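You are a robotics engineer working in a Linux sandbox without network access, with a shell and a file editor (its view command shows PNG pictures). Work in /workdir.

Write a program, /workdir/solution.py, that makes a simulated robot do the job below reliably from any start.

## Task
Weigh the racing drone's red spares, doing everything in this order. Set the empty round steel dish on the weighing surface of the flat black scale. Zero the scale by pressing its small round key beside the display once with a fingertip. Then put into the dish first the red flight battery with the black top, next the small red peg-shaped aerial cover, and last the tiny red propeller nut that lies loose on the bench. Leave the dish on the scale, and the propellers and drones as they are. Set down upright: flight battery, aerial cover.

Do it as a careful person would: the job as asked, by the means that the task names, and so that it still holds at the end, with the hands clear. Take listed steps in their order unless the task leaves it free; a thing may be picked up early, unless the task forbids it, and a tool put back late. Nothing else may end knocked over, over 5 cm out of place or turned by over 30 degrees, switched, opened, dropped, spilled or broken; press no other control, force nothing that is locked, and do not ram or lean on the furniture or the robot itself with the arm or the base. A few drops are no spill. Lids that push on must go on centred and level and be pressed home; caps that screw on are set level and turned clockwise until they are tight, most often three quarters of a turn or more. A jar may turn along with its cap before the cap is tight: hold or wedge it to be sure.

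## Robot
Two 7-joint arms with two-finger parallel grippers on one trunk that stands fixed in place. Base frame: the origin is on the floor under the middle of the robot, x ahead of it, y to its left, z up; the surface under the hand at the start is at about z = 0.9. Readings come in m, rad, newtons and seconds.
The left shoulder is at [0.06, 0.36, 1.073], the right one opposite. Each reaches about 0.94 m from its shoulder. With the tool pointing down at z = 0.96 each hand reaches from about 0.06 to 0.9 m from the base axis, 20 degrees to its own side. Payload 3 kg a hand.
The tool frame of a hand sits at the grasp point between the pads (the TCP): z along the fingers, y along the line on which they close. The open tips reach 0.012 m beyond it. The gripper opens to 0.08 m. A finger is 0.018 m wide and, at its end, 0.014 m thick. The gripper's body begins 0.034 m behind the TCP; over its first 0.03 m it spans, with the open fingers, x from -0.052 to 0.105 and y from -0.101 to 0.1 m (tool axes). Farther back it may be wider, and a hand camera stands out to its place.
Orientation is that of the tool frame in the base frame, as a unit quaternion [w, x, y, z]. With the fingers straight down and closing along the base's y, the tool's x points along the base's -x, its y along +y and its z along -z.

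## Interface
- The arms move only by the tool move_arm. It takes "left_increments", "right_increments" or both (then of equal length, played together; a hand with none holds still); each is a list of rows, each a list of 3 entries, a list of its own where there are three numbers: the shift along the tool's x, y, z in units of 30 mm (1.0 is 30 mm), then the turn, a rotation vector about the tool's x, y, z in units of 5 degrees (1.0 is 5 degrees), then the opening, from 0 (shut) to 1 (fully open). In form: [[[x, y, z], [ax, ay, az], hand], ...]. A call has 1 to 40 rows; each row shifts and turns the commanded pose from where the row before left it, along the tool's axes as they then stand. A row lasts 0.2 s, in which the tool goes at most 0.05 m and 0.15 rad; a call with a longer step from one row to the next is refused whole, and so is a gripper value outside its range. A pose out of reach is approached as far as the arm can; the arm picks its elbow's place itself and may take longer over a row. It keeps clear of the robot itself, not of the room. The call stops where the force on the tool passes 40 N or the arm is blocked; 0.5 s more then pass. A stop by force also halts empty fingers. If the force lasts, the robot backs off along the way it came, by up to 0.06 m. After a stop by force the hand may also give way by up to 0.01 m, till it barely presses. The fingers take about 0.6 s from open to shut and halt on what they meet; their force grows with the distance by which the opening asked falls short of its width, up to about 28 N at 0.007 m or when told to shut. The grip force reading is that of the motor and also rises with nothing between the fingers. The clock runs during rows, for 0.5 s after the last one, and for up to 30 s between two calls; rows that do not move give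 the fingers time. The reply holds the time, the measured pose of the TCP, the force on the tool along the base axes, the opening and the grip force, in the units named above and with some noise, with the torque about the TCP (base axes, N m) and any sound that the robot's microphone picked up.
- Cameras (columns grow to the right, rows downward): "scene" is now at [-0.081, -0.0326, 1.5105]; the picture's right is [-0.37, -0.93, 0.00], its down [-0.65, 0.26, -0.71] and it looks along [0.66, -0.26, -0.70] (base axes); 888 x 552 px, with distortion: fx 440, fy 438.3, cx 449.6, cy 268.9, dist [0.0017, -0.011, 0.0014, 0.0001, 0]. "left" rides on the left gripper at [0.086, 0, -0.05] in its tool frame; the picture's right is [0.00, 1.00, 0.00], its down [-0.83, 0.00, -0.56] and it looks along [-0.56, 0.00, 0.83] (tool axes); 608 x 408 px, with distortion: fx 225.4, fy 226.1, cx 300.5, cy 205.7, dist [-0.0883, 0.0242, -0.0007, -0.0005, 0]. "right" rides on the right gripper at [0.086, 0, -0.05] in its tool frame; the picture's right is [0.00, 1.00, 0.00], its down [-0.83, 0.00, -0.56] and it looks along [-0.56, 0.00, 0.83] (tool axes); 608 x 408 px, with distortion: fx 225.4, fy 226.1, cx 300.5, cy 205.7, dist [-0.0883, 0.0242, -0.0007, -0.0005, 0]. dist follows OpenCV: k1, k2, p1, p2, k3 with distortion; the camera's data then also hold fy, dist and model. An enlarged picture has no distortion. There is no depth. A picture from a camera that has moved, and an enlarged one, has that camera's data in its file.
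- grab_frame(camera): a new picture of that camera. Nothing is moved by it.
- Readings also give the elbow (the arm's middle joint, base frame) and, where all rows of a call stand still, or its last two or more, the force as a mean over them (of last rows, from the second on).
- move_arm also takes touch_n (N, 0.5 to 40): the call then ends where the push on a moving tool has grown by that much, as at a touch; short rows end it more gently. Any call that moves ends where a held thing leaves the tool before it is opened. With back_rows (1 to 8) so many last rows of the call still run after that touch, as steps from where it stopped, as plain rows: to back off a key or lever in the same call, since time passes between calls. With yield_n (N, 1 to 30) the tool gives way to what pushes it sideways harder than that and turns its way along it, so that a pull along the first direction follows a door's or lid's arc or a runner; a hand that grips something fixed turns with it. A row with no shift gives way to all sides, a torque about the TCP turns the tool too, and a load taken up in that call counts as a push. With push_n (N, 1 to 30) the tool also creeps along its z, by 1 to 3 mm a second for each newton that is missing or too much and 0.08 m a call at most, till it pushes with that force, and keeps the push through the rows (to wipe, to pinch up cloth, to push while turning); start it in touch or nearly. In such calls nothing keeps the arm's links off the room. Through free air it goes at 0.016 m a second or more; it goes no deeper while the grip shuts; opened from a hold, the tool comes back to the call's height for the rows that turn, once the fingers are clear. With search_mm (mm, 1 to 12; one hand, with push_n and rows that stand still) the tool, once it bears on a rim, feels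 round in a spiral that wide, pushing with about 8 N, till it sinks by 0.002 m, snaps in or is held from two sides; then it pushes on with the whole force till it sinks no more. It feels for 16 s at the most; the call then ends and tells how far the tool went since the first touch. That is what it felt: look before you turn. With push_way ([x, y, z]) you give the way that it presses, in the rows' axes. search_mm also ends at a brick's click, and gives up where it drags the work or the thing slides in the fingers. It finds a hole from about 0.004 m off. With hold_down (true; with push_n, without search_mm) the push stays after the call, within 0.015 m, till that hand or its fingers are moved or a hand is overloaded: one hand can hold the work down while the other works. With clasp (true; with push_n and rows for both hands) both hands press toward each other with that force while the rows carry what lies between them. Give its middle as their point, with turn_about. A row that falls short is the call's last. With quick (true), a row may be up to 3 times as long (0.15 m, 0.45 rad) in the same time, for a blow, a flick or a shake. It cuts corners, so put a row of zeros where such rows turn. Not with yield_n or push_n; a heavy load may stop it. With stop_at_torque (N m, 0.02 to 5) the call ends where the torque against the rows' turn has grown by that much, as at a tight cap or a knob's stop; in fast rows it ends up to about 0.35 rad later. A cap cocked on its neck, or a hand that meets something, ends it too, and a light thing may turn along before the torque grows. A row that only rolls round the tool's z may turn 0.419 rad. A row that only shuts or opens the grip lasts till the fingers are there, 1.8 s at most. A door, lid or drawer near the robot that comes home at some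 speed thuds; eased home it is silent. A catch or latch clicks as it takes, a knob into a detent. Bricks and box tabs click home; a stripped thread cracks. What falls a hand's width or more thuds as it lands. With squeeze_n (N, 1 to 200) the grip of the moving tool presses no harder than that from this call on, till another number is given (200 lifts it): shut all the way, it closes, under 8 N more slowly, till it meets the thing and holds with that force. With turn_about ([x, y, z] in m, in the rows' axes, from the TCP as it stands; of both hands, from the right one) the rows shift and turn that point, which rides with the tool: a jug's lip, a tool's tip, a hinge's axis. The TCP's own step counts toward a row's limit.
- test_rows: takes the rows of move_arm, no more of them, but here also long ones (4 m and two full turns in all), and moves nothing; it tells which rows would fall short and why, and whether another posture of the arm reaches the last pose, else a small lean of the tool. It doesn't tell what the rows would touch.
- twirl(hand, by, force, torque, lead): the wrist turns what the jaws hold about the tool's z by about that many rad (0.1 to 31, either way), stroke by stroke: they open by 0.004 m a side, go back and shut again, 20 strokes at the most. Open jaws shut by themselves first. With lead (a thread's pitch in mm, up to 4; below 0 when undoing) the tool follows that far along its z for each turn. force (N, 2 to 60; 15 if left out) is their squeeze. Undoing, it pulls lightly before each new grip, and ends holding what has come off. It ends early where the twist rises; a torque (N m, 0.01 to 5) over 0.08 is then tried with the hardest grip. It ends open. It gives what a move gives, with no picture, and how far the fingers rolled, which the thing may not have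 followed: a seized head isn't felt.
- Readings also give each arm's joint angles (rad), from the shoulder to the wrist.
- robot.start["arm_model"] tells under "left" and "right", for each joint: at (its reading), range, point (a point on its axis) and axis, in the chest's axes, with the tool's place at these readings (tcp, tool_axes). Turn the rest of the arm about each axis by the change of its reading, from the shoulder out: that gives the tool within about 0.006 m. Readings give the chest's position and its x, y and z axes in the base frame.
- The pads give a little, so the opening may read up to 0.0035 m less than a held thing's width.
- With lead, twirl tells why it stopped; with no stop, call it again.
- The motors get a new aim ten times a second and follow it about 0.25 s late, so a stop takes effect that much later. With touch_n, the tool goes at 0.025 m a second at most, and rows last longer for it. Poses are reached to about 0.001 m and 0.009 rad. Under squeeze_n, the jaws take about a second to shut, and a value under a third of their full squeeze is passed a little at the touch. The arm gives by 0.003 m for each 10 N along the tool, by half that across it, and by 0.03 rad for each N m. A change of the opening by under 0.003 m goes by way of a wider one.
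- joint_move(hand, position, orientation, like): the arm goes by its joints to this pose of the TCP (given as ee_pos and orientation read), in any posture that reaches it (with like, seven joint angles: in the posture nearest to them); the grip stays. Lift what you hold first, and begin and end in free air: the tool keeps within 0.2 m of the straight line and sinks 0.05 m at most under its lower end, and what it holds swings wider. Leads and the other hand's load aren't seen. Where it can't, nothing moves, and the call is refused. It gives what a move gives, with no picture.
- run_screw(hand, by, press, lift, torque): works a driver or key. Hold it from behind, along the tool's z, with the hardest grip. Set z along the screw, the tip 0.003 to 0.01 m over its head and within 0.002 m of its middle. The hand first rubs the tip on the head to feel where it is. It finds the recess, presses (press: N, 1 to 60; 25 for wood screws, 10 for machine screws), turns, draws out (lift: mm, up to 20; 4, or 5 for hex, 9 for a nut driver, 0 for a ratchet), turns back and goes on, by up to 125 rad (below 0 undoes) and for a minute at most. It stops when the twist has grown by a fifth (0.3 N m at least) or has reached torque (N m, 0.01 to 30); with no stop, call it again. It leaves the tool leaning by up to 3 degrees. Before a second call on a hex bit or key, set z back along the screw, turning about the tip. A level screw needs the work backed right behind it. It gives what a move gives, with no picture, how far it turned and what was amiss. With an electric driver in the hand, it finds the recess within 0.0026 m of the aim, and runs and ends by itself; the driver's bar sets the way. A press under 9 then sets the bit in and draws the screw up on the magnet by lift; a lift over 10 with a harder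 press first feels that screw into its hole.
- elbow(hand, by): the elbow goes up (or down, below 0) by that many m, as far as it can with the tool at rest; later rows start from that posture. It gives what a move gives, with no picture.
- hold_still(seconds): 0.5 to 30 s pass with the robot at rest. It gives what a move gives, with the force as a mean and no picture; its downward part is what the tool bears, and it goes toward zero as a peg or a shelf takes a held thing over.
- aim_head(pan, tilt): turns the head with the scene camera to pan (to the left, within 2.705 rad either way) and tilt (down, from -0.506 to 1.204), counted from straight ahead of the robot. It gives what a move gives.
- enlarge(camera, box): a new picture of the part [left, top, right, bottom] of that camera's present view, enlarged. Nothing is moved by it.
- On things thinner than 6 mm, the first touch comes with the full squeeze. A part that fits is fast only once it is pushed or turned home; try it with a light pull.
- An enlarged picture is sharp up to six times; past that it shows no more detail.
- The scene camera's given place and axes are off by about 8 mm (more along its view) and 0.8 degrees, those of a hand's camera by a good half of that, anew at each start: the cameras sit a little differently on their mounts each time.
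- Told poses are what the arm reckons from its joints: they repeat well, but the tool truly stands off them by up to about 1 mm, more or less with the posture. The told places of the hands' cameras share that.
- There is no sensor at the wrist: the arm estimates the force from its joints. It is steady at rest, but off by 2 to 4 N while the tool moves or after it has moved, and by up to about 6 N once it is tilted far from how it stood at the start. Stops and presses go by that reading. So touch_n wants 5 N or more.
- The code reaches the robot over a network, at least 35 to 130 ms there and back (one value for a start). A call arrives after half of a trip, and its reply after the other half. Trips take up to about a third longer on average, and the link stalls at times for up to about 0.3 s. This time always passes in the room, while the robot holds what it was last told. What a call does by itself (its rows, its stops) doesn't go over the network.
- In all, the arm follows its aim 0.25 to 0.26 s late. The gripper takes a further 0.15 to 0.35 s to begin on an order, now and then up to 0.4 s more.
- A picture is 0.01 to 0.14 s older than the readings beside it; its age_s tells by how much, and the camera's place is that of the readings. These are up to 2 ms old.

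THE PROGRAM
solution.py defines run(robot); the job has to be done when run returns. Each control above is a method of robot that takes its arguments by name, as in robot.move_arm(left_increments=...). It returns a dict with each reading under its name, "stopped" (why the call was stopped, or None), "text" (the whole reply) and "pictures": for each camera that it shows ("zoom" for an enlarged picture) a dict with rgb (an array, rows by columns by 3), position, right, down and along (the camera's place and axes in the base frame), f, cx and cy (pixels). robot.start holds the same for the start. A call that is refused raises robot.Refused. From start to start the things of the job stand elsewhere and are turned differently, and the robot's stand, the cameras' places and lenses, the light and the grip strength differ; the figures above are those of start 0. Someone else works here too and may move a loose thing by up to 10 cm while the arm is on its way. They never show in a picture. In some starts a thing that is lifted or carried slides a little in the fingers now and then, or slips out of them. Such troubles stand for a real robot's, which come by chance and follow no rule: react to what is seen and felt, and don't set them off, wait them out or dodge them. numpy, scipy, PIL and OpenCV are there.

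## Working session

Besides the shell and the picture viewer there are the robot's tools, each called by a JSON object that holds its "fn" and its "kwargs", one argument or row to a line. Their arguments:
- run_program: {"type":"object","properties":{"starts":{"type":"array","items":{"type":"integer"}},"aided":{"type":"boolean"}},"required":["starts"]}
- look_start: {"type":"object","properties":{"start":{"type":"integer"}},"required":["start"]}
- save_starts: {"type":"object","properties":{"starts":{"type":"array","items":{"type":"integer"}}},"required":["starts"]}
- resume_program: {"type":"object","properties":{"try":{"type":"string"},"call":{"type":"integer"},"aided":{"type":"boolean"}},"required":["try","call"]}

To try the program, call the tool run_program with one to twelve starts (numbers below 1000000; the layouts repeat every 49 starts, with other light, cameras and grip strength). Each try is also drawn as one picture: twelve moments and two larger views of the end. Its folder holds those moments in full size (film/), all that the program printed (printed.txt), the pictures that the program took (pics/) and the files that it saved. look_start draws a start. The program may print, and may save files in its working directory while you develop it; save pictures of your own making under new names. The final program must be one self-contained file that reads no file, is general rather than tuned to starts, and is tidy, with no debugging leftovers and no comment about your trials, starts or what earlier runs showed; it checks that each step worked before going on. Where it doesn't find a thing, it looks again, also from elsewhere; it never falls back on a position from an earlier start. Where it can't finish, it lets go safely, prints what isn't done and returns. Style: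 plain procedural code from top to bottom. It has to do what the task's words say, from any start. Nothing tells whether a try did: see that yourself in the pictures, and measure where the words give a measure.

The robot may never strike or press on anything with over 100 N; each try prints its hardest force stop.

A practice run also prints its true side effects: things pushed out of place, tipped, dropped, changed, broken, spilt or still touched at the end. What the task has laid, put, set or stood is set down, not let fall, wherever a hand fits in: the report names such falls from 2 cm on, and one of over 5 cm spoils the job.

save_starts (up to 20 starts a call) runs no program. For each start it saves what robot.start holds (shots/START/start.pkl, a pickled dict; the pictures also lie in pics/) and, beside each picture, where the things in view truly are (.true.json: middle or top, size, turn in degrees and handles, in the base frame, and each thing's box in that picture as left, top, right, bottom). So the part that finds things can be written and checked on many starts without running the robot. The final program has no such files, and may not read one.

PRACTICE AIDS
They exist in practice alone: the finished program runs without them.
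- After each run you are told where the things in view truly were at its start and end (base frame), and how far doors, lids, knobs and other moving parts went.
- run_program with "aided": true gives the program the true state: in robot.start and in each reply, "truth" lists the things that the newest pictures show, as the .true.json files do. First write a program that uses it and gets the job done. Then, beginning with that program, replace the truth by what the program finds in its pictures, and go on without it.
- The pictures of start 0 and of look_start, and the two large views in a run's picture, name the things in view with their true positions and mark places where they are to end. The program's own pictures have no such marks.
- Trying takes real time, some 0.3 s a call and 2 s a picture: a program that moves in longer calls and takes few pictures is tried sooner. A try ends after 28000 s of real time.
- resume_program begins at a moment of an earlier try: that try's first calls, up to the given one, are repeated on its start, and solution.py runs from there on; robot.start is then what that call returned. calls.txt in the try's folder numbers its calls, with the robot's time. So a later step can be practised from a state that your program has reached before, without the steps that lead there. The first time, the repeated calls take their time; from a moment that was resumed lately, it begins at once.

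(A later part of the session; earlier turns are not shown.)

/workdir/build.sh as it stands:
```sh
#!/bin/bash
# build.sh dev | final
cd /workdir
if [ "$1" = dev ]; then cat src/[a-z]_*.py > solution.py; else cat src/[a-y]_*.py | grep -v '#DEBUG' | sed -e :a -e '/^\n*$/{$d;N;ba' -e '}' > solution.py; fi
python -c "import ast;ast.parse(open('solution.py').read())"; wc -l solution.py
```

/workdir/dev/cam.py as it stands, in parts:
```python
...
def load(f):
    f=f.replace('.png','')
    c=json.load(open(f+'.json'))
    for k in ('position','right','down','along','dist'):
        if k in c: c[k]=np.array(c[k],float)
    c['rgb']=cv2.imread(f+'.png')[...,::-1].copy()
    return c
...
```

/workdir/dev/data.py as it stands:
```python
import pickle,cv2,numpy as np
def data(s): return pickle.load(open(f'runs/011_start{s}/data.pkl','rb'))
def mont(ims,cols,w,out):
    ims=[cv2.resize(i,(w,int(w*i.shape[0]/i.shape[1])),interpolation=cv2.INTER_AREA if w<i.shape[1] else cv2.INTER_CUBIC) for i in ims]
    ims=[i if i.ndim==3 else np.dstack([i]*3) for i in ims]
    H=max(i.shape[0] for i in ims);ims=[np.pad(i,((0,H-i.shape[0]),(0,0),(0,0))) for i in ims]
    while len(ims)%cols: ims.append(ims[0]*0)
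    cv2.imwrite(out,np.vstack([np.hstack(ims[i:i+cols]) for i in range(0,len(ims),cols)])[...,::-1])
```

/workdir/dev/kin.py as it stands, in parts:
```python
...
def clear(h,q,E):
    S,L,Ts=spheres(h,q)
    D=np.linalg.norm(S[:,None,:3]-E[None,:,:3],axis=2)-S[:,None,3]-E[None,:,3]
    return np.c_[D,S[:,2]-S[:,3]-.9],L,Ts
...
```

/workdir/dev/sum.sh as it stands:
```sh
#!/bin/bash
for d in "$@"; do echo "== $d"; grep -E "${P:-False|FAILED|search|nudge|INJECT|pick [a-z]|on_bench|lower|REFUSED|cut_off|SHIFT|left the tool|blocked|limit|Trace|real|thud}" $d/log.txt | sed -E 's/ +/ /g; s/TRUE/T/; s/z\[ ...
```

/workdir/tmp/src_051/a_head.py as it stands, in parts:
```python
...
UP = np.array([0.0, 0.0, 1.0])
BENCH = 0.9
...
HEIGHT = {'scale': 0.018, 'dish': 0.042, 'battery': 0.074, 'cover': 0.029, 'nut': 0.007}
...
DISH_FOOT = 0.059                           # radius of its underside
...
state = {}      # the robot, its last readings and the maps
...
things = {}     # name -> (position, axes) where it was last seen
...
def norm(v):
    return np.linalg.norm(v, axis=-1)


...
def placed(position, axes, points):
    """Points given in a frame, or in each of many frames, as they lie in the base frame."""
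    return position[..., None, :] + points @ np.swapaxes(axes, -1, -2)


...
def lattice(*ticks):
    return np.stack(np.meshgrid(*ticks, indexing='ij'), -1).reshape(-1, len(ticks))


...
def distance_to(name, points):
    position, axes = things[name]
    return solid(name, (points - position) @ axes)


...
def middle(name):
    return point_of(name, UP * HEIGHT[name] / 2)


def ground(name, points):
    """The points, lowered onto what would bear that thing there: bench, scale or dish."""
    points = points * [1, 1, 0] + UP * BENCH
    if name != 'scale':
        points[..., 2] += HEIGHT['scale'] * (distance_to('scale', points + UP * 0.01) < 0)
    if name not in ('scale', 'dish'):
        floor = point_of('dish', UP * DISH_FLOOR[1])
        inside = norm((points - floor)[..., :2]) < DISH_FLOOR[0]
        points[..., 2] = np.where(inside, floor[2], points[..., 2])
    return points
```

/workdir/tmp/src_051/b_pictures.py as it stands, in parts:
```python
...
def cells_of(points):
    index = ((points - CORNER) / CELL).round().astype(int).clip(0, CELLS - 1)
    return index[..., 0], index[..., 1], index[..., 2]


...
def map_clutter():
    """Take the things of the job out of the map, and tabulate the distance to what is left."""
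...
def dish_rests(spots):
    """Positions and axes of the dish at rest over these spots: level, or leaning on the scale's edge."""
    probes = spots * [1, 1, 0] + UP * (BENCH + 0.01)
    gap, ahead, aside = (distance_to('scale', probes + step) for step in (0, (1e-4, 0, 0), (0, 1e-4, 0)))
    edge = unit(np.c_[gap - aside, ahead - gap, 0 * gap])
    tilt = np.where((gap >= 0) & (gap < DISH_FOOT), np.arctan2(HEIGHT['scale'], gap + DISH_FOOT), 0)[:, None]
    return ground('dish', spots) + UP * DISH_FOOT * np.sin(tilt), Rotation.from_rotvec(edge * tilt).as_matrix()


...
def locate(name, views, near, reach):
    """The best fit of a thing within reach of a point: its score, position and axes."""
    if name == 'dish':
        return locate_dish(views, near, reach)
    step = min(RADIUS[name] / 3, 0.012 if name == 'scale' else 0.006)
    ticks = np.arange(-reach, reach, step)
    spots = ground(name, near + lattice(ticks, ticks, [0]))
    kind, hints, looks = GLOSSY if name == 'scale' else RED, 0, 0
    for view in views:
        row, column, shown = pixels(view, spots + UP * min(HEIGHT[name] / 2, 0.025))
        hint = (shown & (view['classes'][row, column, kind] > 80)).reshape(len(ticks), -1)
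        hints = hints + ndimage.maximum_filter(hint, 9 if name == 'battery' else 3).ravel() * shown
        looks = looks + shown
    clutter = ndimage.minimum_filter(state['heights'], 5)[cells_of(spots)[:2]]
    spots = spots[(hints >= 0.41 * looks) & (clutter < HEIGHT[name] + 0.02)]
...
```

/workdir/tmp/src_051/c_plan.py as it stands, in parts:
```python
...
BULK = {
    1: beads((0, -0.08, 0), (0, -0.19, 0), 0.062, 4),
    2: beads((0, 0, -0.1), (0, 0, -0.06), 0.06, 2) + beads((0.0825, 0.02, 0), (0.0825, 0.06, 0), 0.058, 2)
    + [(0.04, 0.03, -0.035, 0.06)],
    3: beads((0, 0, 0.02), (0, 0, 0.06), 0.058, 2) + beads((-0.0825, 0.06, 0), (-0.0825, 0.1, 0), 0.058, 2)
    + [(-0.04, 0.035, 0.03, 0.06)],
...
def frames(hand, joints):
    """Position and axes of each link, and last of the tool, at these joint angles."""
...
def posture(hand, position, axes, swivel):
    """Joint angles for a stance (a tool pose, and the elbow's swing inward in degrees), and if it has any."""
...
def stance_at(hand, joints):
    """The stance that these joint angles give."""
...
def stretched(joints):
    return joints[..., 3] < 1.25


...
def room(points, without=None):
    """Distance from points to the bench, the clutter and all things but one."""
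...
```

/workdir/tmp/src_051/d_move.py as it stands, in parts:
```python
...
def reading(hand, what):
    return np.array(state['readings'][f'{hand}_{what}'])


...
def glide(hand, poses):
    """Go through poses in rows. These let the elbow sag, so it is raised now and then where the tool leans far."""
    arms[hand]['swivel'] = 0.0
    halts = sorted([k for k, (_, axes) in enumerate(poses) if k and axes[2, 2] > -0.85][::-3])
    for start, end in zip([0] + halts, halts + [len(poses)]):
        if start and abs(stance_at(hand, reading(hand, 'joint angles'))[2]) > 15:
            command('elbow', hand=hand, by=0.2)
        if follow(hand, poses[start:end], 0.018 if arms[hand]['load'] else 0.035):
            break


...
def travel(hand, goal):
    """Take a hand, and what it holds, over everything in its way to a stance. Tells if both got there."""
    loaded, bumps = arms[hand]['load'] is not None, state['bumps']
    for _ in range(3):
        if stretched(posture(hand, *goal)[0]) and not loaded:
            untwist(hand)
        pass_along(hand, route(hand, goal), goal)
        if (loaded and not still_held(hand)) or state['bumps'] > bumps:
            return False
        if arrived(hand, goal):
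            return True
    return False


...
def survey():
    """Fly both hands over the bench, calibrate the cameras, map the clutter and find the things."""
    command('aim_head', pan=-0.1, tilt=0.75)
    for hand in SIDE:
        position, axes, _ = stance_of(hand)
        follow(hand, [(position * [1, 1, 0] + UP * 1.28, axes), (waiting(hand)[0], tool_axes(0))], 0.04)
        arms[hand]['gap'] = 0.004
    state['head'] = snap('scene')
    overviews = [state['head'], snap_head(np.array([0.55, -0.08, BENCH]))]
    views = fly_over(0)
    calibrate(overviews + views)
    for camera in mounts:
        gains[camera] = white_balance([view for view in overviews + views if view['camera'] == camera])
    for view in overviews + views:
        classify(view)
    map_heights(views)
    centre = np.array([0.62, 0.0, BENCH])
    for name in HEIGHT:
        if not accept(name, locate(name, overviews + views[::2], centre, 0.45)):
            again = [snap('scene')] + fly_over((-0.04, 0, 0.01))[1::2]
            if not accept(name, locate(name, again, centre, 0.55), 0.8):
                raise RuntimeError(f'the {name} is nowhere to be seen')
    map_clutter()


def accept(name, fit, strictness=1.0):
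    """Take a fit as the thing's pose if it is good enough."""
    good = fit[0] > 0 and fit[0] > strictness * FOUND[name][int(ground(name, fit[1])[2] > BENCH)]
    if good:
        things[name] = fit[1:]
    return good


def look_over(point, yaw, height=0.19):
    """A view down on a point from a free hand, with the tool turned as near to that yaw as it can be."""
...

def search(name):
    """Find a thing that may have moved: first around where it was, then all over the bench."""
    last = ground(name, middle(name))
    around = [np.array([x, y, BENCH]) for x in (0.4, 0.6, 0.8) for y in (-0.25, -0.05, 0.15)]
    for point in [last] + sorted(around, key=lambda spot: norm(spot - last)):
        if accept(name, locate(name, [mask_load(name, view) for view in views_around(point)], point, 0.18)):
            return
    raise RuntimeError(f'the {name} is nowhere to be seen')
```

```bash
cd /workdir && python - <<'E'
def sub(f,a,b):
    s=open(f).read(); assert s.count(a)==1,(f,a,s.count(a)); open(f,'w').write(s.replace(a,b))
sub('src/a_head.py','''    points = points * [1, 1, 0] + UP * BENCH
    if name != 'scale':
        points[..., 2] += HEIGHT['scale'] * (distance_to('scale', points + UP * 0.01) < 0)
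''','''    high, points = points[..., 2] > BENCH + 0.007, points * [1, 1, 0] + UP * BENCH
    if name != 'scale':
        points[..., 2] += HEIGHT['scale'] * (high & (distance_to('scale', points + UP * 0.01) < 0))
''')
sub('src/b_pictures.py',"return ground('dish', spots) + UP * DISH_FOOT","return ground('dish', probes) + UP * DISH_FOOT")
sub('src/b_pictures.py',"spots = ground(name, near + lattice(ticks, ticks, [0]))","spots = ground(name, near + lattice(ticks, ticks, [0.1]))")
sub('src/d_move.py','''        if start and abs(stance_at(hand, reading(hand, 'joint angles'))[2]) > 15:''','''        if abs(stance_at(hand, reading(hand, 'joint angles'))[2]) > (15 if start else 25):''')
sub('src/d_move.py','''"""Go through poses in rows. These let the elbow sag, so it is raised now and then where the tool leans far."""''','''"""Go through poses in rows. These let the elbow sag, so it is raised at the outset and where the tool leans far."""''')
sub('src/d_move.py','''        if stretched(posture(hand, *goal)[0]) and not loaded:''','''        if not loaded and (stretched(posture(hand, *goal)[0]) or abs(reading(hand, 'joint angles')[0]) > 1.7):''')
sub('src/d_move.py','''def search(name):
''','''def peer_under_scale():
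    """Look at a slant under each edge of the scale, where the nut can roll. Tells if it is there."""
    centre, axes = things['scale']
    for outward in sorted(np.r_[axes.T[:2], -axes.T[:2]], key=lambda way: way @ (centre - middle('nut'))):
        yaw = np.degrees(np.arctan2(outward[1], outward[0]))
        views = [look_over(centre + 0.21 * outward, yaw + aside, 0.15) for aside in (-90, 90)]
        if accept('nut', locate('nut', views, centre + 0.08 * outward, 0.12)):
            return True
    return False


def search(name):
''')
sub('src/d_move.py','''            return
    raise RuntimeError(f'the {name} is nowhere to be seen')

''','''            return
        if name == 'nut' and point is last and peer_under_scale():
            return
    raise RuntimeError(f'the {name} is nowhere to be seen')

''')
E
./build.sh dev
```

```text
1684 solution.py
```

{"fn": "run_program", "kwargs": {
  "starts": [1019,1021],
  "aided": true
}}

```text
start 1019: the program ran to its end; ended at 479 s after 296 calls; force stops 0; side effects: none; picture: runs/054_start1019/film.png
truly, at the start (base frame, m): steel parts dish middle [0.47, -0.27, 0.921], turned -90.0 degrees; kitchen scale pan top [0.432, 0.01, 0.918], turned 90.0 degrees; kitchen scale tare button middle [0.524, 0.058, 0.919], slid to -0.0 (shut 0.0, open 0.002); flight battery middle [0.602, -0.282, 0.939], turned -49.0 degrees; dish top [0.47, -0.27, 0.914], turned -90.0 degrees; aerial cover middle [0.927, -0.027, 0.914], turned -90.0 degrees; propeller nut middle [0.477, -0.126, 0.903], turned -90.0 degrees; propeller nut middle [0.521, 0.151, 1.072], turned -90.0 degrees; research drone rear right motor middle [0.521, 0.151, 1.054], turned to -0.0 degrees (shut 0.0, open 360.0);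 propeller nut middle [0.389, -0.393, 0.993], turned -90.0 degrees; large anticlockwise propeller middle [0.372, -0.403, 0.986], turned -150.0 degrees; propeller nut middle [0.35, 0.233, 1.072], turned -90.0 degrees; survey drone front right motor middle [0.389, -0.393, 0.976], turned to 0.0 degrees (shut 0.0, open 360.0); propeller nut middle [0.598, -0.375, 0.993], turned -90.0 degrees; research drone front right motor middle [0.35, 0.233, 1.054], turned to -0.0 degrees (shut 0.0, open 360.0); large clockwise propeller middle [0.616, -0.383, 0.986], turned -22.0 degrees
truly, at the end (base frame, m): steel parts dish middle [0.436, 0.011, 0.939], turned -46.0 degrees; kitchen scale pan top [0.432, 0.01, 0.918], turned 90.0 degrees; kitchen scale tare button middle [0.524, 0.058, 0.919], slid to -0.0 (shut 0.0, open 0.002); flight battery middle [0.405, 0.03, 0.971], turned 37.0 degrees; dish top [0.436, 0.011, 0.932], turned -46.0 degrees; aerial cover middle [0.465, -0.006, 0.946], turned -144.0 degrees; propeller nut middle [0.435, -0.026, 0.935], turned 167.0 degrees; propeller nut middle [0.48, 0.462, 1.072], turned -90.0 degrees; research drone front left motor middle [0.48, 0.462, 1.054], turned to -0.0 degrees (shut 0.0, open 360.0); usb plug middle [0.398, 0.402, 1.019], turned -122.0 degrees; usb plug middle [0.375, 0.386, 1.017], turned -122.0 degrees; usb plug middle [0.362, 0.369, 1.016], turned -122.0 degrees; usb cable middle [0.359, 0.409, 0.997]; propeller nut middle [0.389, -0.393, 0.993], turned -90.0 degrees; propeller nut middle [0.35, 0.233, 1.072], turned -90.0 degrees; usb cable middle [0.337, 0.345, 1.006]
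truly, parts that move: kitchen scale tare button slides from 0 (shut) to 2 (open) mm: -0 at the start, -0 to 1.5 on the way, -0 at the end; research drone rear right motor turns from 0 (shut) to 360 (open) degrees: -0 at the start, -0 to -0 on the way, -0 at the end; survey drone front right motor turns from 0 (shut) to 360 (open) degrees: 0 at the start, 0 to 0 on the way, 0 at the end; research drone front right motor turns from 0 (shut) to 360 (open) degrees: -0 at the start, -0 to -0 on the way, -0 at the end; research drone front left motor turns from 0 (shut) to 360 (open) degrees: -0 at the start, -0 to -0 on the way, -0 at the end; survey drone front left motor turns from 0 (shut) to 360 (open) degrees: 0 at the start, 0 to 0 on the way, 0 at the end; research drone rear left motor turns from 0 (shut) to 360 (open) degrees: -0 at the start, -0 to -0 on the way, -0 at the end; second research drone front right motor turns from 0 (shut) to 360 (open) degrees: -0 at the start, -0 to -0 on the way, -0 at the end
The cover slipped from the fingers.
The nut slipped from the fingers.

start 1021: the program ran to its end; ended at 354 s after 229 calls; force stops 0; side effects: none; picture: runs/054_start1021/film.png
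truly, at the start (base frame, m): steel parts dish middle [0.37, -0.22, 0.921], turned -90.0 degrees; kitchen scale pan top [0.332, 0.06, 0.918], turned 90.0 degrees; kitchen scale tare button middle [0.424, 0.109, 0.919], slid to -0.0 (shut 0.0, open 0.002); flight battery middle [0.567, -0.191, 0.939], turned -22.0 degrees; dish top [0.37, -0.22, 0.914], turned -90.0 degrees; aerial cover middle [0.827, 0.024, 0.914], turned -90.0 degrees; propeller nut middle [0.377, -0.076, 0.903], turned -90.0 degrees; propeller nut middle [0.42, 0.2, 1.072], turned -91.0 degrees; propeller nut middle [0.499, -0.325, 0.993], turned -90.0 degrees; large clockwise propeller middle [0.517, -0.333, 0.986], turned -22.0 degrees; research drone rear right motor middle [0.42, 0.2, 1.054], turned to -0.0 degrees (shut 0.0, open 360.0); propeller nut middle [0.655, 0.302, 1.07], turned -90.0 degrees; survey drone front left motor middle [0.499, -0.325, 0.976], turned to 0.0 degrees (shut 0.0, open 360.0); second research drone front right motor middle [0.655, 0.302, 1.052], turned to -0.0 degrees (shut 0.0, open 360.0); propeller nut middle [0.813, -0.208, 0.936], turned -90.0 degrees; sensor frame middle [0.715, -0.593, 0.953], turned -90.0 degrees
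truly, at the end (base frame, m): steel parts dish middle [0.334, 0.06, 0.939], turned -58.0 degrees; kitchen scale pan top [0.332, 0.06, 0.918], turned 90.0 degrees; kitchen scale tare button middle [0.424, 0.109, 0.919], slid to -0.0 (shut 0.0, open 0.002); flight battery middle [0.311, 0.084, 0.971], turned 18.0 degrees; dish top [0.334, 0.06, 0.932], turned -58.0 degrees; aerial cover middle [0.37, 0.059, 0.946], turned 170.0 degrees; propeller nut middle [0.334, 0.022, 0.935], turned -81.0 degrees; propeller nut middle [0.382, 0.512, 1.072], turned -91.0 degrees; research drone front left motor middle [0.382, 0.512, 1.054], turned to 0.0 degrees (shut 0.0, open 360.0); propeller nut middle [0.546, 0.419, 1.072], turned -91.0 degrees; research drone rear left motor middle [0.546, 0.419, 1.054], turned to 0.0 degrees (shut 0.0, open 360.0); usb plug middle [0.299, 0.452, 1.019], turned -123.0 degrees; research drone middle [0.399, 0.356, 1.032], turned -91.0 degrees; usb cable middle [0.317, 0.474, 1.004]; usb plug middle [0.276, 0.436, 1.017], turned -122.0 degrees; propeller nut middle [0.25, 0.284, 1.072], turned -91.0 degrees
truly, parts that move: kitchen scale tare button slides from 0 (shut) to 2 (open) mm: -0 at the start, -0 to 1.5 on the way, -0 at the end; research drone rear right motor turns from 0 (shut) to 360 (open) degrees: -0 at the start, -0 to -0 on the way, -0 at the end; survey drone front left motor turns from 0 (shut) to 360 (open) degrees: 0 at the start, 0 to 0 on the way, 0 at the end; second research drone front right motor turns from 0 (shut) to 360 (open) degrees: -0 at the start, -0 to -0 on the way, -0 at the end; research drone front left motor turns from 0 (shut) to 360 (open) degrees: 0 at the start, 0 to 0 on the way, 0 at the end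; research drone rear left motor turns from 0 (shut) to 360 (open) degrees: 0 at the start, 0 to 0 on the way, 0 at the end; research drone front right motor turns from 0 (shut) to 360 (open) degrees: -0 at the start, -0 to -0 on the way, -0 at the end; far racing drone front left motor turns from 0 (shut) to 360 (open) degrees: -0 at the start, -0 to -0 on the way, -0 at the end
```

```bash
cd /workdir && sed -n 212,219p runs/052_start1021/calls.txt; bash dev/sum.sh runs/054_start1021 runs/054_start1019; cat > solution.py <<'E'
def run(robot):
    s = robot.start
    for k in ('time','stopped','left_ee_pos','left_orientation','left_joint angles','left_elbow','left_wrist_force'):
        print(k, s.get(k))
    print(s.get('text')[-300:])
E
python - <<'E'
import glob, cv2, numpy as np, os, json
fs=sorted(glob.glob('runs/052_start1021/pics/*.png'))
P=np.array([0.827,0.024,0.914]); ims=[]
for f in fs[34:]:
    j=json.load(open(f[:-4]+'.json'))
    d=P-np.array(j['position']); c=np.array([d@j['right'],d@j['down'],d@j['along']])
    if np.linalg.norm(d)>.21 : continue
    R=np.array([j['right'],j['down'],j['along']]).T@np.array([[0,1,0],[-.829,0,-.559],[-.559,0,.829]]);t=j['position']-R@[.086,0,-.05]
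    from scipy.spatial.transform import Rotation
    e=Rotation.from_matrix(R@np.diag([-1.,1,-1])).as_euler('ZXY',degrees=True)
    if t[2]>.985: continue
    print(os.path.basename(f),t.round(3),e.round())
    im=cv2.imread(f); cv2.putText(im,os.path.basename(f),(5,20),0,0.7,(0,255,0),2); ims.append(im)
ims=ims[:9]
while len(ims)%3: ims.append(ims[0]*0)
cv2.imwrite('tmp/m1021.png',cv2.resize(np.vstack([np.hstack(ims[i:i+3]) for i in range(0,len(ims),3)]),None,fx=.8,fy=.8))
E
```

```text
212 317.1 s joint_move
213 318.2 s hold_still
214 318.3 s grab_frame
215 319.3 s joint_move
216 320.1 s joint_move
217 320.9 s joint_move
218 321.9 s move_arm
219 323.0 s joint_move
== runs/054_start1021
 106 cut_off -> False [0.21 0.2 ]
 106 pick dish r [0.351, -0.1524, 0.93] y15 l0 b-17 s0 [112 179 214 135 127 104 34 10]
 160 lower [115 191 227 177 95 86 58 21]
 192 pick battery r [0.5647, -0.1938, 0.969] y68 l0 b0 s0 [115 187 178 143 134 99 28 54]
 216 lower [114 186 221 221 145 89 58 33]
 227 pick cover l [0.8254, 0.0237, 0.926] y102 l40 b-2 s19 [48 60 24 43 91 55 8 3]
 276 lower [ 82 160 158 111 81 28 13 4]
 287 pick nut l [0.3768, -0.0746, 0.9143] y-114 l9 b0 s0 [ 77 155 157 110 97 55 14 6]
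 314 lower [ 88 157 180 166 157 48 7 3]
 354 real 331 cpu 53
== runs/054_start1019
 107 cut_off -> False [0.21 0.21]
 107 pick dish r [0.5027, -0.2113, 0.93] y-28 l-0 b-17 s0 [185 266 239 166 141 94 34 10]
 159 lower [187 278 278 110 75 56 32 24]
 195 pick battery r [0.6013, -0.2856, 0.969] y42 l45 b0 s0 [179 219 171 164 126 86 33 12]
 226 lower [188 274 296 144 63 69 40 34]
 238 accept -> battery False 0.46 [0.411 0.04 0.969]  yaw 5 T [0.405, 0.031, 0.971] yaw 37.0 tilt 0 foot 0.932
 238 search battery
 254 pick cover r [0.9257, -0.0288, 0.926] y-157 l50 b5 s1 [130 65 22 24 30 24 11 6]
 287 put on_bench
 302 #202 m r [0.5475, -0.2111, 0.9448] y143 l51 b5 s0 sw3 q 1.2,0.1,-0.7,2.5 gap 0.0 F [0.7, -0.2, -0.3] stopped in row 9 (right hand): the held thing left the tool
 305 travel -> FAILED r [0.5476, -0.2117, 0.9447] y143 l51 b5 s0
 305 put -> False
 305 search cover
 322 pick cover r [0.5539, -0.2128, 0.92] y-43 l19 b0 s0 [185 266 198 132 63 31 21 6]
 345 lower [187 270 255 165 141 66 10 5]
 356 pick nut l [0.4757, -0.1296, 0.9142] y-119 l8 b0 s0 [164 194 152 108 98 56 14 6]
 385 #247 m l [0.476, -0.1287, 0.9266] y-119 l9 b-0 s0 sw-7 q 0.7,0.5,0.3,1.8 gap 0.0 F [-0.2, 2.0, 0.9] stopped in row 3 (left hand): the held thing left the tool
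 389 pick -> False
 389 search nut
 413 pick nut l [0.485, -0.1204, 0.9143] y-27 l9 b0 s0 [163 180 144 182 97 55 14 6]
 438 lower [166 223 180 168 163 43 7 2]
 479 real 414 cpu 62
196_right.png [0.829 0.026 0.958] [-95.   4.  37.]
247_left.png [0.852 0.085 0.96 ] [180.  -2.  16.]
296_left.png [0.852 0.085 0.96 ] [179.  -4.  15.]
342_left.png [0.852 0.085 0.96 ] [179.  -4.  17.]
389_left.png [0.852 0.085 0.96 ] [178.  -4.  15.]
435_left.png [0.849 0.083 0.96 ] [-146.    1.   23.]
473_left.png [0.852 0.084 0.96 ] [ -1.   4. -16.]
517_right.png [0.85  0.086 0.959] [-162.   -3.   46.]
```

{"fn": "resume_program", "kwargs": {
  "try": "052_start1021",
  "call": 217,
  "aided": true
}}

```text
start 1021: the program ran to its end; ended at 321 s after 0 calls; force stops 0; side effects: quad is still touched; picture: runs/055_start1021/film.png
truly, at the start (base frame, m): steel parts dish middle [0.37, -0.22, 0.921], turned -90.0 degrees; kitchen scale pan top [0.332, 0.06, 0.918], turned 90.0 degrees; kitchen scale tare button middle [0.424, 0.109, 0.919], slid to -0.0 (shut 0.0, open 0.002); flight battery middle [0.567, -0.191, 0.939], turned -22.0 degrees; dish top [0.37, -0.22, 0.914], turned -90.0 degrees; aerial cover middle [0.827, 0.024, 0.914], turned -90.0 degrees; propeller nut middle [0.377, -0.076, 0.903], turned -90.0 degrees; propeller nut middle [0.42, 0.2, 1.072], turned -91.0 degrees; propeller nut middle [0.499, -0.325, 0.993], turned -90.0 degrees; large clockwise propeller middle [0.517, -0.333, 0.986], turned -22.0 degrees; research drone rear right motor middle [0.42, 0.2, 1.054], turned to -0.0 degrees (shut 0.0, open 360.0); propeller nut middle [0.655, 0.302, 1.07], turned -90.0 degrees; survey drone front left motor middle [0.499, -0.325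, 0.976], turned to 0.0 degrees (shut 0.0, open 360.0); second research drone front right motor middle [0.655, 0.302, 1.052], turned to -0.0 degrees (shut 0.0, open 360.0); propeller nut middle [0.813, -0.208, 0.936], turned -90.0 degrees; sensor frame middle [0.715, -0.593, 0.953], turned -90.0 degrees
truly, at the end (base frame, m): steel parts dish middle [0.331, 0.059, 0.939], turned -60.0 degrees; kitchen scale pan top [0.332, 0.06, 0.918], turned 90.0 degrees; kitchen scale tare button middle [0.424, 0.109, 0.919], slid to -0.0 (shut 0.0, open 0.002); flight battery middle [0.303, 0.078, 0.971], turned 20.0 degrees; dish top [0.331, 0.059, 0.932], turned -60.0 degrees; aerial cover middle [0.85, 0.086, 0.914], turned -91.0 degrees; propeller nut middle [0.377, -0.076, 0.903], turned -90.0 degrees; small clockwise propeller middle [0.791, 0.046, 0.904], turned 65.0 degrees; old battery middle [0.895, -0.002, 0.914], turned -90.0 degrees; far racing drone rear left motor middle [0.851, -0.02, 0.919], turned to -0.0 degrees (shut 0.0, open 360.0); small anticlockwise propeller middle [0.741, 0.088, 0.904], turned -97.0 degrees; propeller nut middle [0.688, 0.021, 0.936], turned -90.0 degrees; far racing drone front left motor middle [0.688, 0.021, 0.919], turned to -0.0 degrees (shut 0.0, open 360.0); medium anticlockwise propeller middle [0.682, 0.134, 0.904], turned -68.0 degrees; racing drone middle [0.744, -0.094, 0.936], turned -90.0 degrees; second research drone rear right motor middle [0.905, 0.303, 1.052], turned to -0.0 degrees (shut 0.0, open 360.0)
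truly, parts that move: kitchen scale tare button slides from 0 (shut) to 2 (open) mm: -0 at the start, -0 to 1.5 on the way, -0 at the end; research drone rear right motor turns from 0 (shut) to 360 (open) degrees: -0 at the start, -0 to -0 on the way, -0 at the end; survey drone front left motor turns from 0 (shut) to 360 (open) degrees: 0 at the start, 0 to 0 on the way, 0 at the end; second research drone front right motor turns from 0 (shut) to 360 (open) degrees: -0 at the start, -0 to -0 on the way, -0 at the end; research drone front left motor turns from 0 (shut) to 360 (open) degrees: 0 at the start, 0 to 0 on the way, 0 at the end; research drone rear left motor turns from 0 (shut) to 360 (open) degrees: 0 at the start, 0 to 0 on the way, 0 at the end; research drone front right motor turns from 0 (shut) to 360 (open) degrees: -0 at the start, -0 to -0 on the way, -0 at the end; far racing drone front left motor turns from 0 (shut) to 360 (open) degrees: -0 at the start, -0 to -0 on the way, -0 at the end
time 320.9
stopped stopped (left hand): the arm was blocked (forearm on something outside); the commanded pose is now the measured one
left_ee_pos [0.8517, 0.0837, 0.9454]
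left_orientation [-0.016, 0.99, -0.007, 0.138]
left_joint angles [0.56, 1.059, -0.412, 0.873, 0.267, 1.009, -2.878]
left_elbow [0.3421, 0.222, 1.162]
left_wrist_force [0.7, 2.4, -0.8]
03, 1.073]
chest axes: [[1.0, 0.0, 0.0005], [0.0, 1.0, 0.0002], [-0.0005, -0.0002, 1.0]]
head pan, tilt: [-0.101, 0.75]
hardest press of base, trunk or arm so far: 40 N
stops so far: 1
stopped (left hand): the arm was blocked (forearm on something outside); the commanded pose is now the measured one
```

View /workdir/tmp/m1021.png

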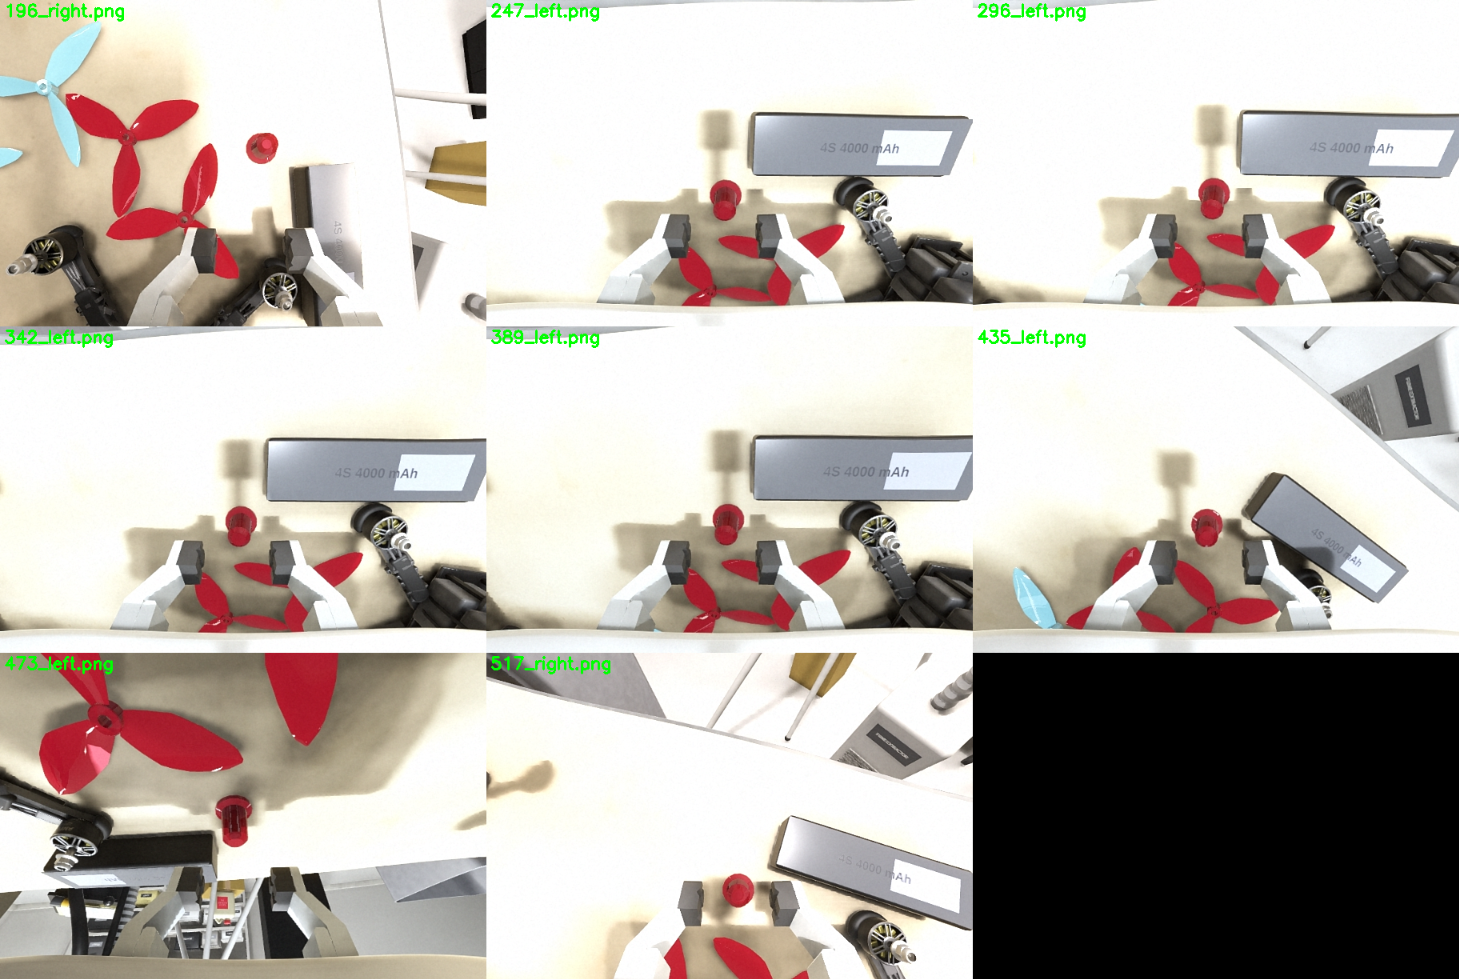

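```bash
cd /workdir && ./build.sh dev && cat > dev/m40.py <<'E'
from off import *
q=np.array([0.56, 1.059, -0.412, 0.873, 0.267, 1.009, -2.878])
print(stance_at('left',q)[0],stance_at('left',q)[2])
ch=frames('left',q); ims=[]
for run in ['runs/054_start1021']+sorted(os.path.dirname(f) for f in glob.glob('runs/04[4-7]*/views.pkl')):
    V,m,g,maps=pickle.load(open(run+'/views.pkl','rb'))
    T=V[34][1]
    if 'kitchen scale' not in T: continue
    state.update(maps); things.clear(); map_clutter()
    off=np.r_[np.array(T['kitchen scale']['centre'][:2])-[.35,.06],0]
    o=[]
    for link in (1,2,3,4):
        sp=np.array(BULK[link]); P=placed(*ch[link],sp[:,:3])+off; c=room(P)-sp[:,3]; o.append(int(1000*c.min()))
        if run.endswith('1021'): print(link,np.c_[P,c])
    print(run,off,o)
    im=cv2.applyColorMap((state['heights']/.3*255).clip(0,255).astype(np.uint8),cv2.COLORMAP_JET)
    for link in (1,2,3,4):
        for s in BULK[link]:
            c=cells_of(placed(*ch[link],np.array([s[:3]]))[0]+off); cv2.circle(im,(int(c[1]),int(c[0])),0,(255,255,255),1)
    c=cells_of(np.array([.45,.3,.9])+off)
    ims.append(cv2.resize(cv2.getRectSubPix(im,(100,130),(float(c[1]),float(c[0])))[::-1,::-1],None,fx=3,fy=3,interpolation=0))
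ims=ims[:12]
cv2.imwrite('tmp/a.png',np.vstack([np.hstack(ims[i:i+6]) for i in (0,6)]))
E
sed -i '1a import os' dev/m40.py; PYTHONPATH=dev python dev/m40.py
```

```text
1684 solution.pyTraceback (most recent call last):
  File "/workdir/dev/m40.py", line 1, in <module>
    from off import *
  File "/workdir/dev/off.py", line 4, in <module>
    from sol import *
  File "/workdir/tmp/sol.py", line 9, in <module>
    import cv2
ModuleNotFoundError: No module named 'cv2'
```

View /workdir/tmp/a.png

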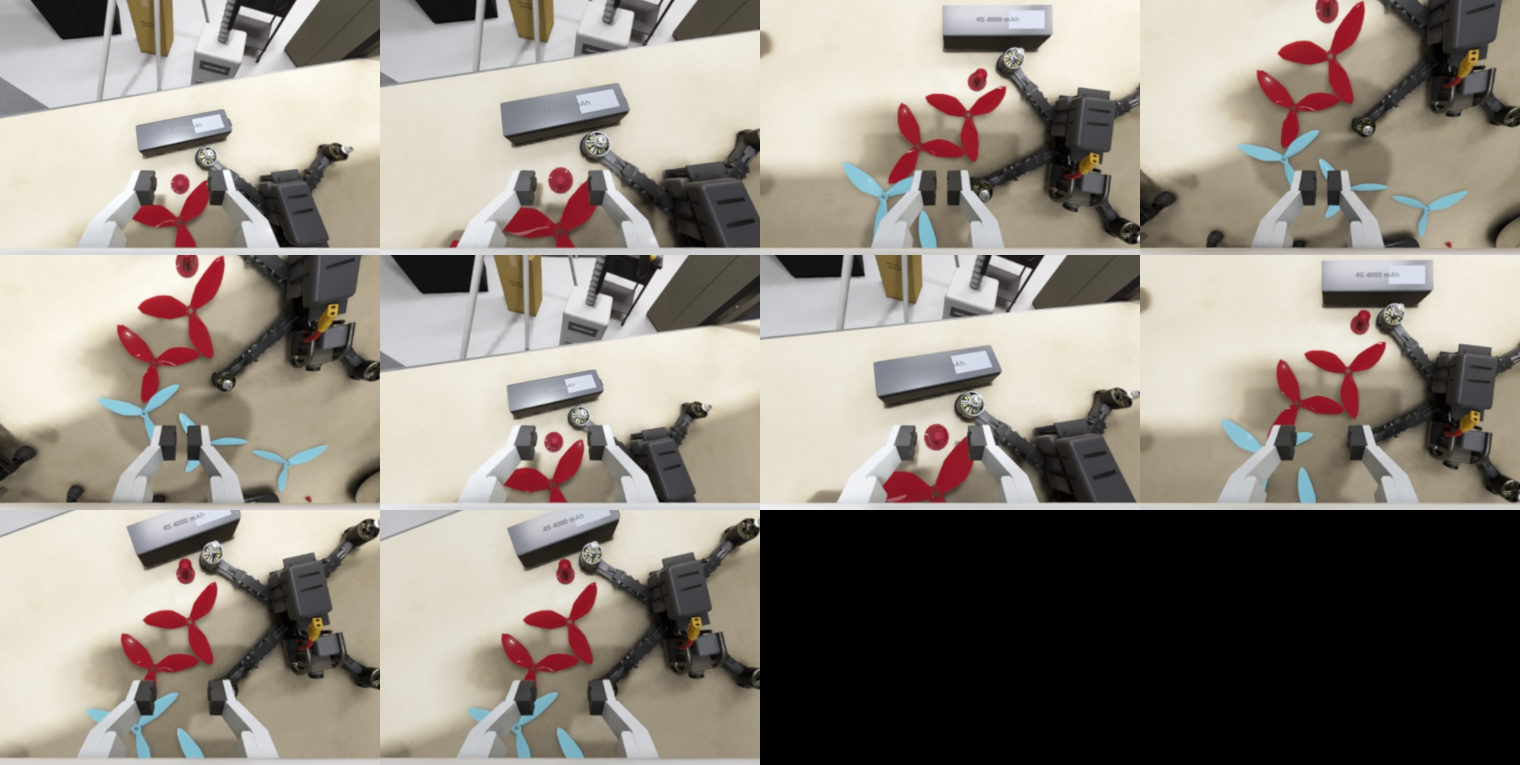

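View /workdir/runs/055_start1021/film.png

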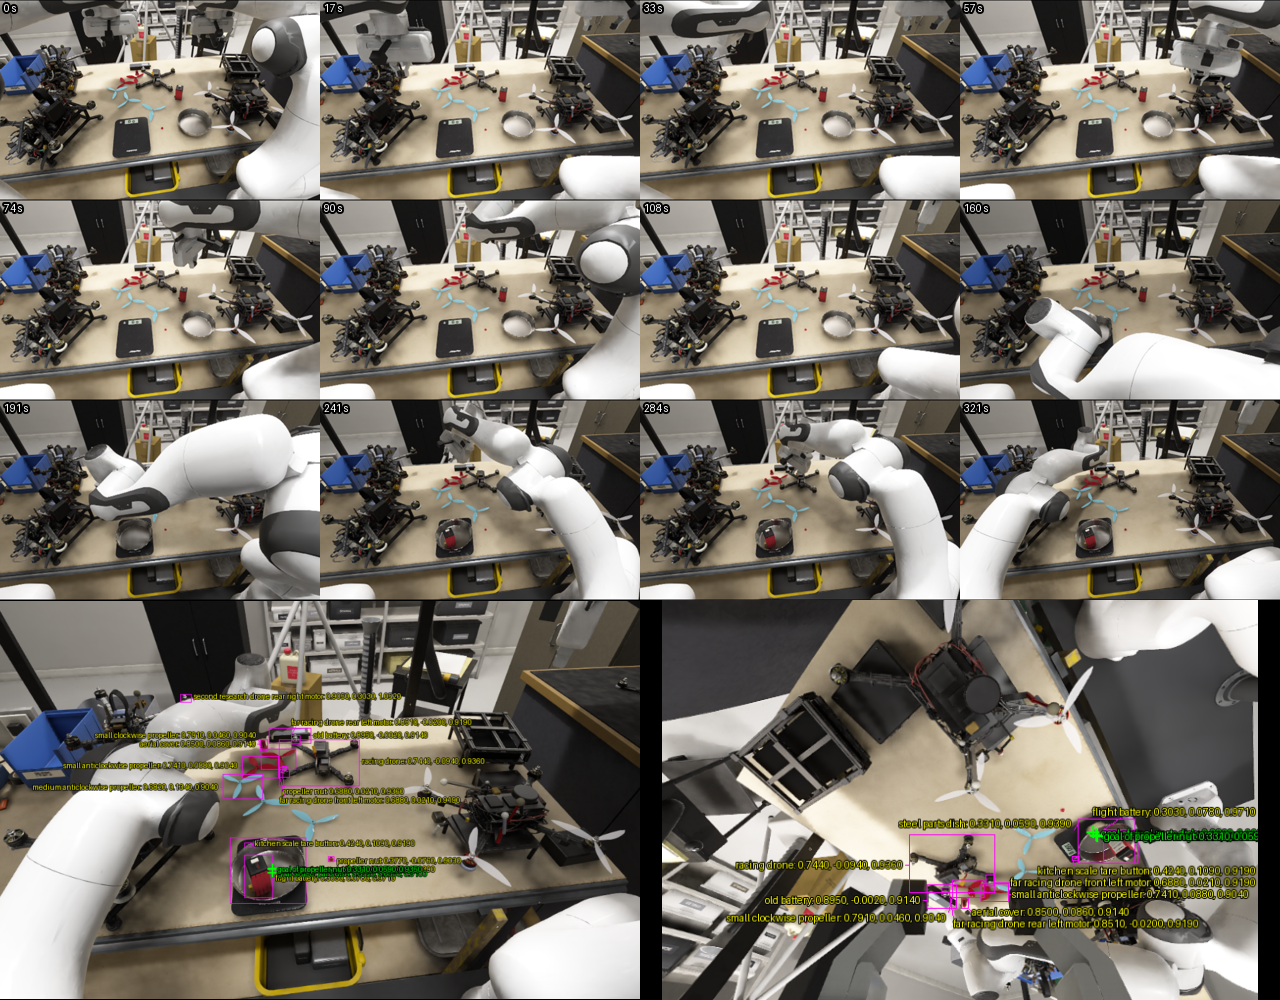

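```bash
cd /workdir && python dev/m40.py
```

```text
[0.852 0.084 0.944] 20.48379703447441
1 [[0.119 0.323 1.112 0.048]
 [0.146 0.306 1.13  0.049]
 [0.173 0.289 1.148 0.04 ]
 [0.2   0.272 1.166 0.042]]
2 [[0.22  0.26  1.179 0.05 ]
 [0.249 0.241 1.198 0.068]
 [0.336 0.204 1.155 0.052]
 [0.323 0.169 1.141 0.057]
 [0.282 0.207 1.168 0.061]]
3 [[0.349 0.24  1.169 0.035]
 [0.362 0.275 1.183 0.029]
 [0.413 0.174 1.217 0.052]
 [0.451 0.165 1.205 0.047]
 [0.392 0.224 1.197 0.018]]
4 [[0.482 0.158 1.195 0.053]
 [0.505 0.152 1.188 0.063]
 [0.529 0.147 1.18  0.077]
 [0.559 0.114 1.166 0.126]
 [0.583 0.091 1.155 0.157]
 [0.606 0.067 1.145 0.179]
 [0.628 0.041 1.134 0.158]
 [0.661 0.034 1.123 0.141]
 [0.694 0.026 1.113 0.127]
 [0.704 0.064 1.117 0.134]]
runs/054_start1021 [0. 0. 0.] [39, 49, 17, 53]
runs/044_start12 [0.1 0.  0. ] [40, 46, 20, 55]
runs/044_start15 [0.1 0.  0. ] [40, 48, 18, 53]
runs/044_start25 [0.1 0.  0. ] [36, 46, 19, 54]
runs/044_start74 [0.1 0.  0. ] [34, 43, 17, 54]
runs/045_start0 [ 0.   -0.05  0.  ] [40, 48, 20, 54]
runs/045_start21 [0. 0. 0.] [40, 48, 19, 53]
runs/045_start3 [0.1  0.05 0.  ] [42, 49, 20, 61]
runs/045_start35 [ 0.1  -0.05  0.  ] [40, 48, 20, 54]
runs/045_start6 [ 0.05 -0.05  0.  ] [37, 48, 18, 54]
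runs/045_start9 [0.05 0.   0.  ] [35, 47, 20, 52]
runs/046_start14 [0.1  0.05 0.  ] [43, 52, 22, 59]
runs/046_start39 [ 0.1  -0.05  0.  ] [39, 50, 20, 54]
runs/046_start5 [0. 0. 0.] [40, 48, 18, 50]
runs/047_start13 [0.05 0.   0.  ] [39, 48, 20, 52]
runs/047_start16 [0.1  0.05 0.  ] [40, 47, 17, 53]
runs/047_start5 [0. 0. 0.] [39, 50, 18, 53]
runs/047_start8 [ 0.05 -0.05  0.  ] [41, 49, 13, 53]
```

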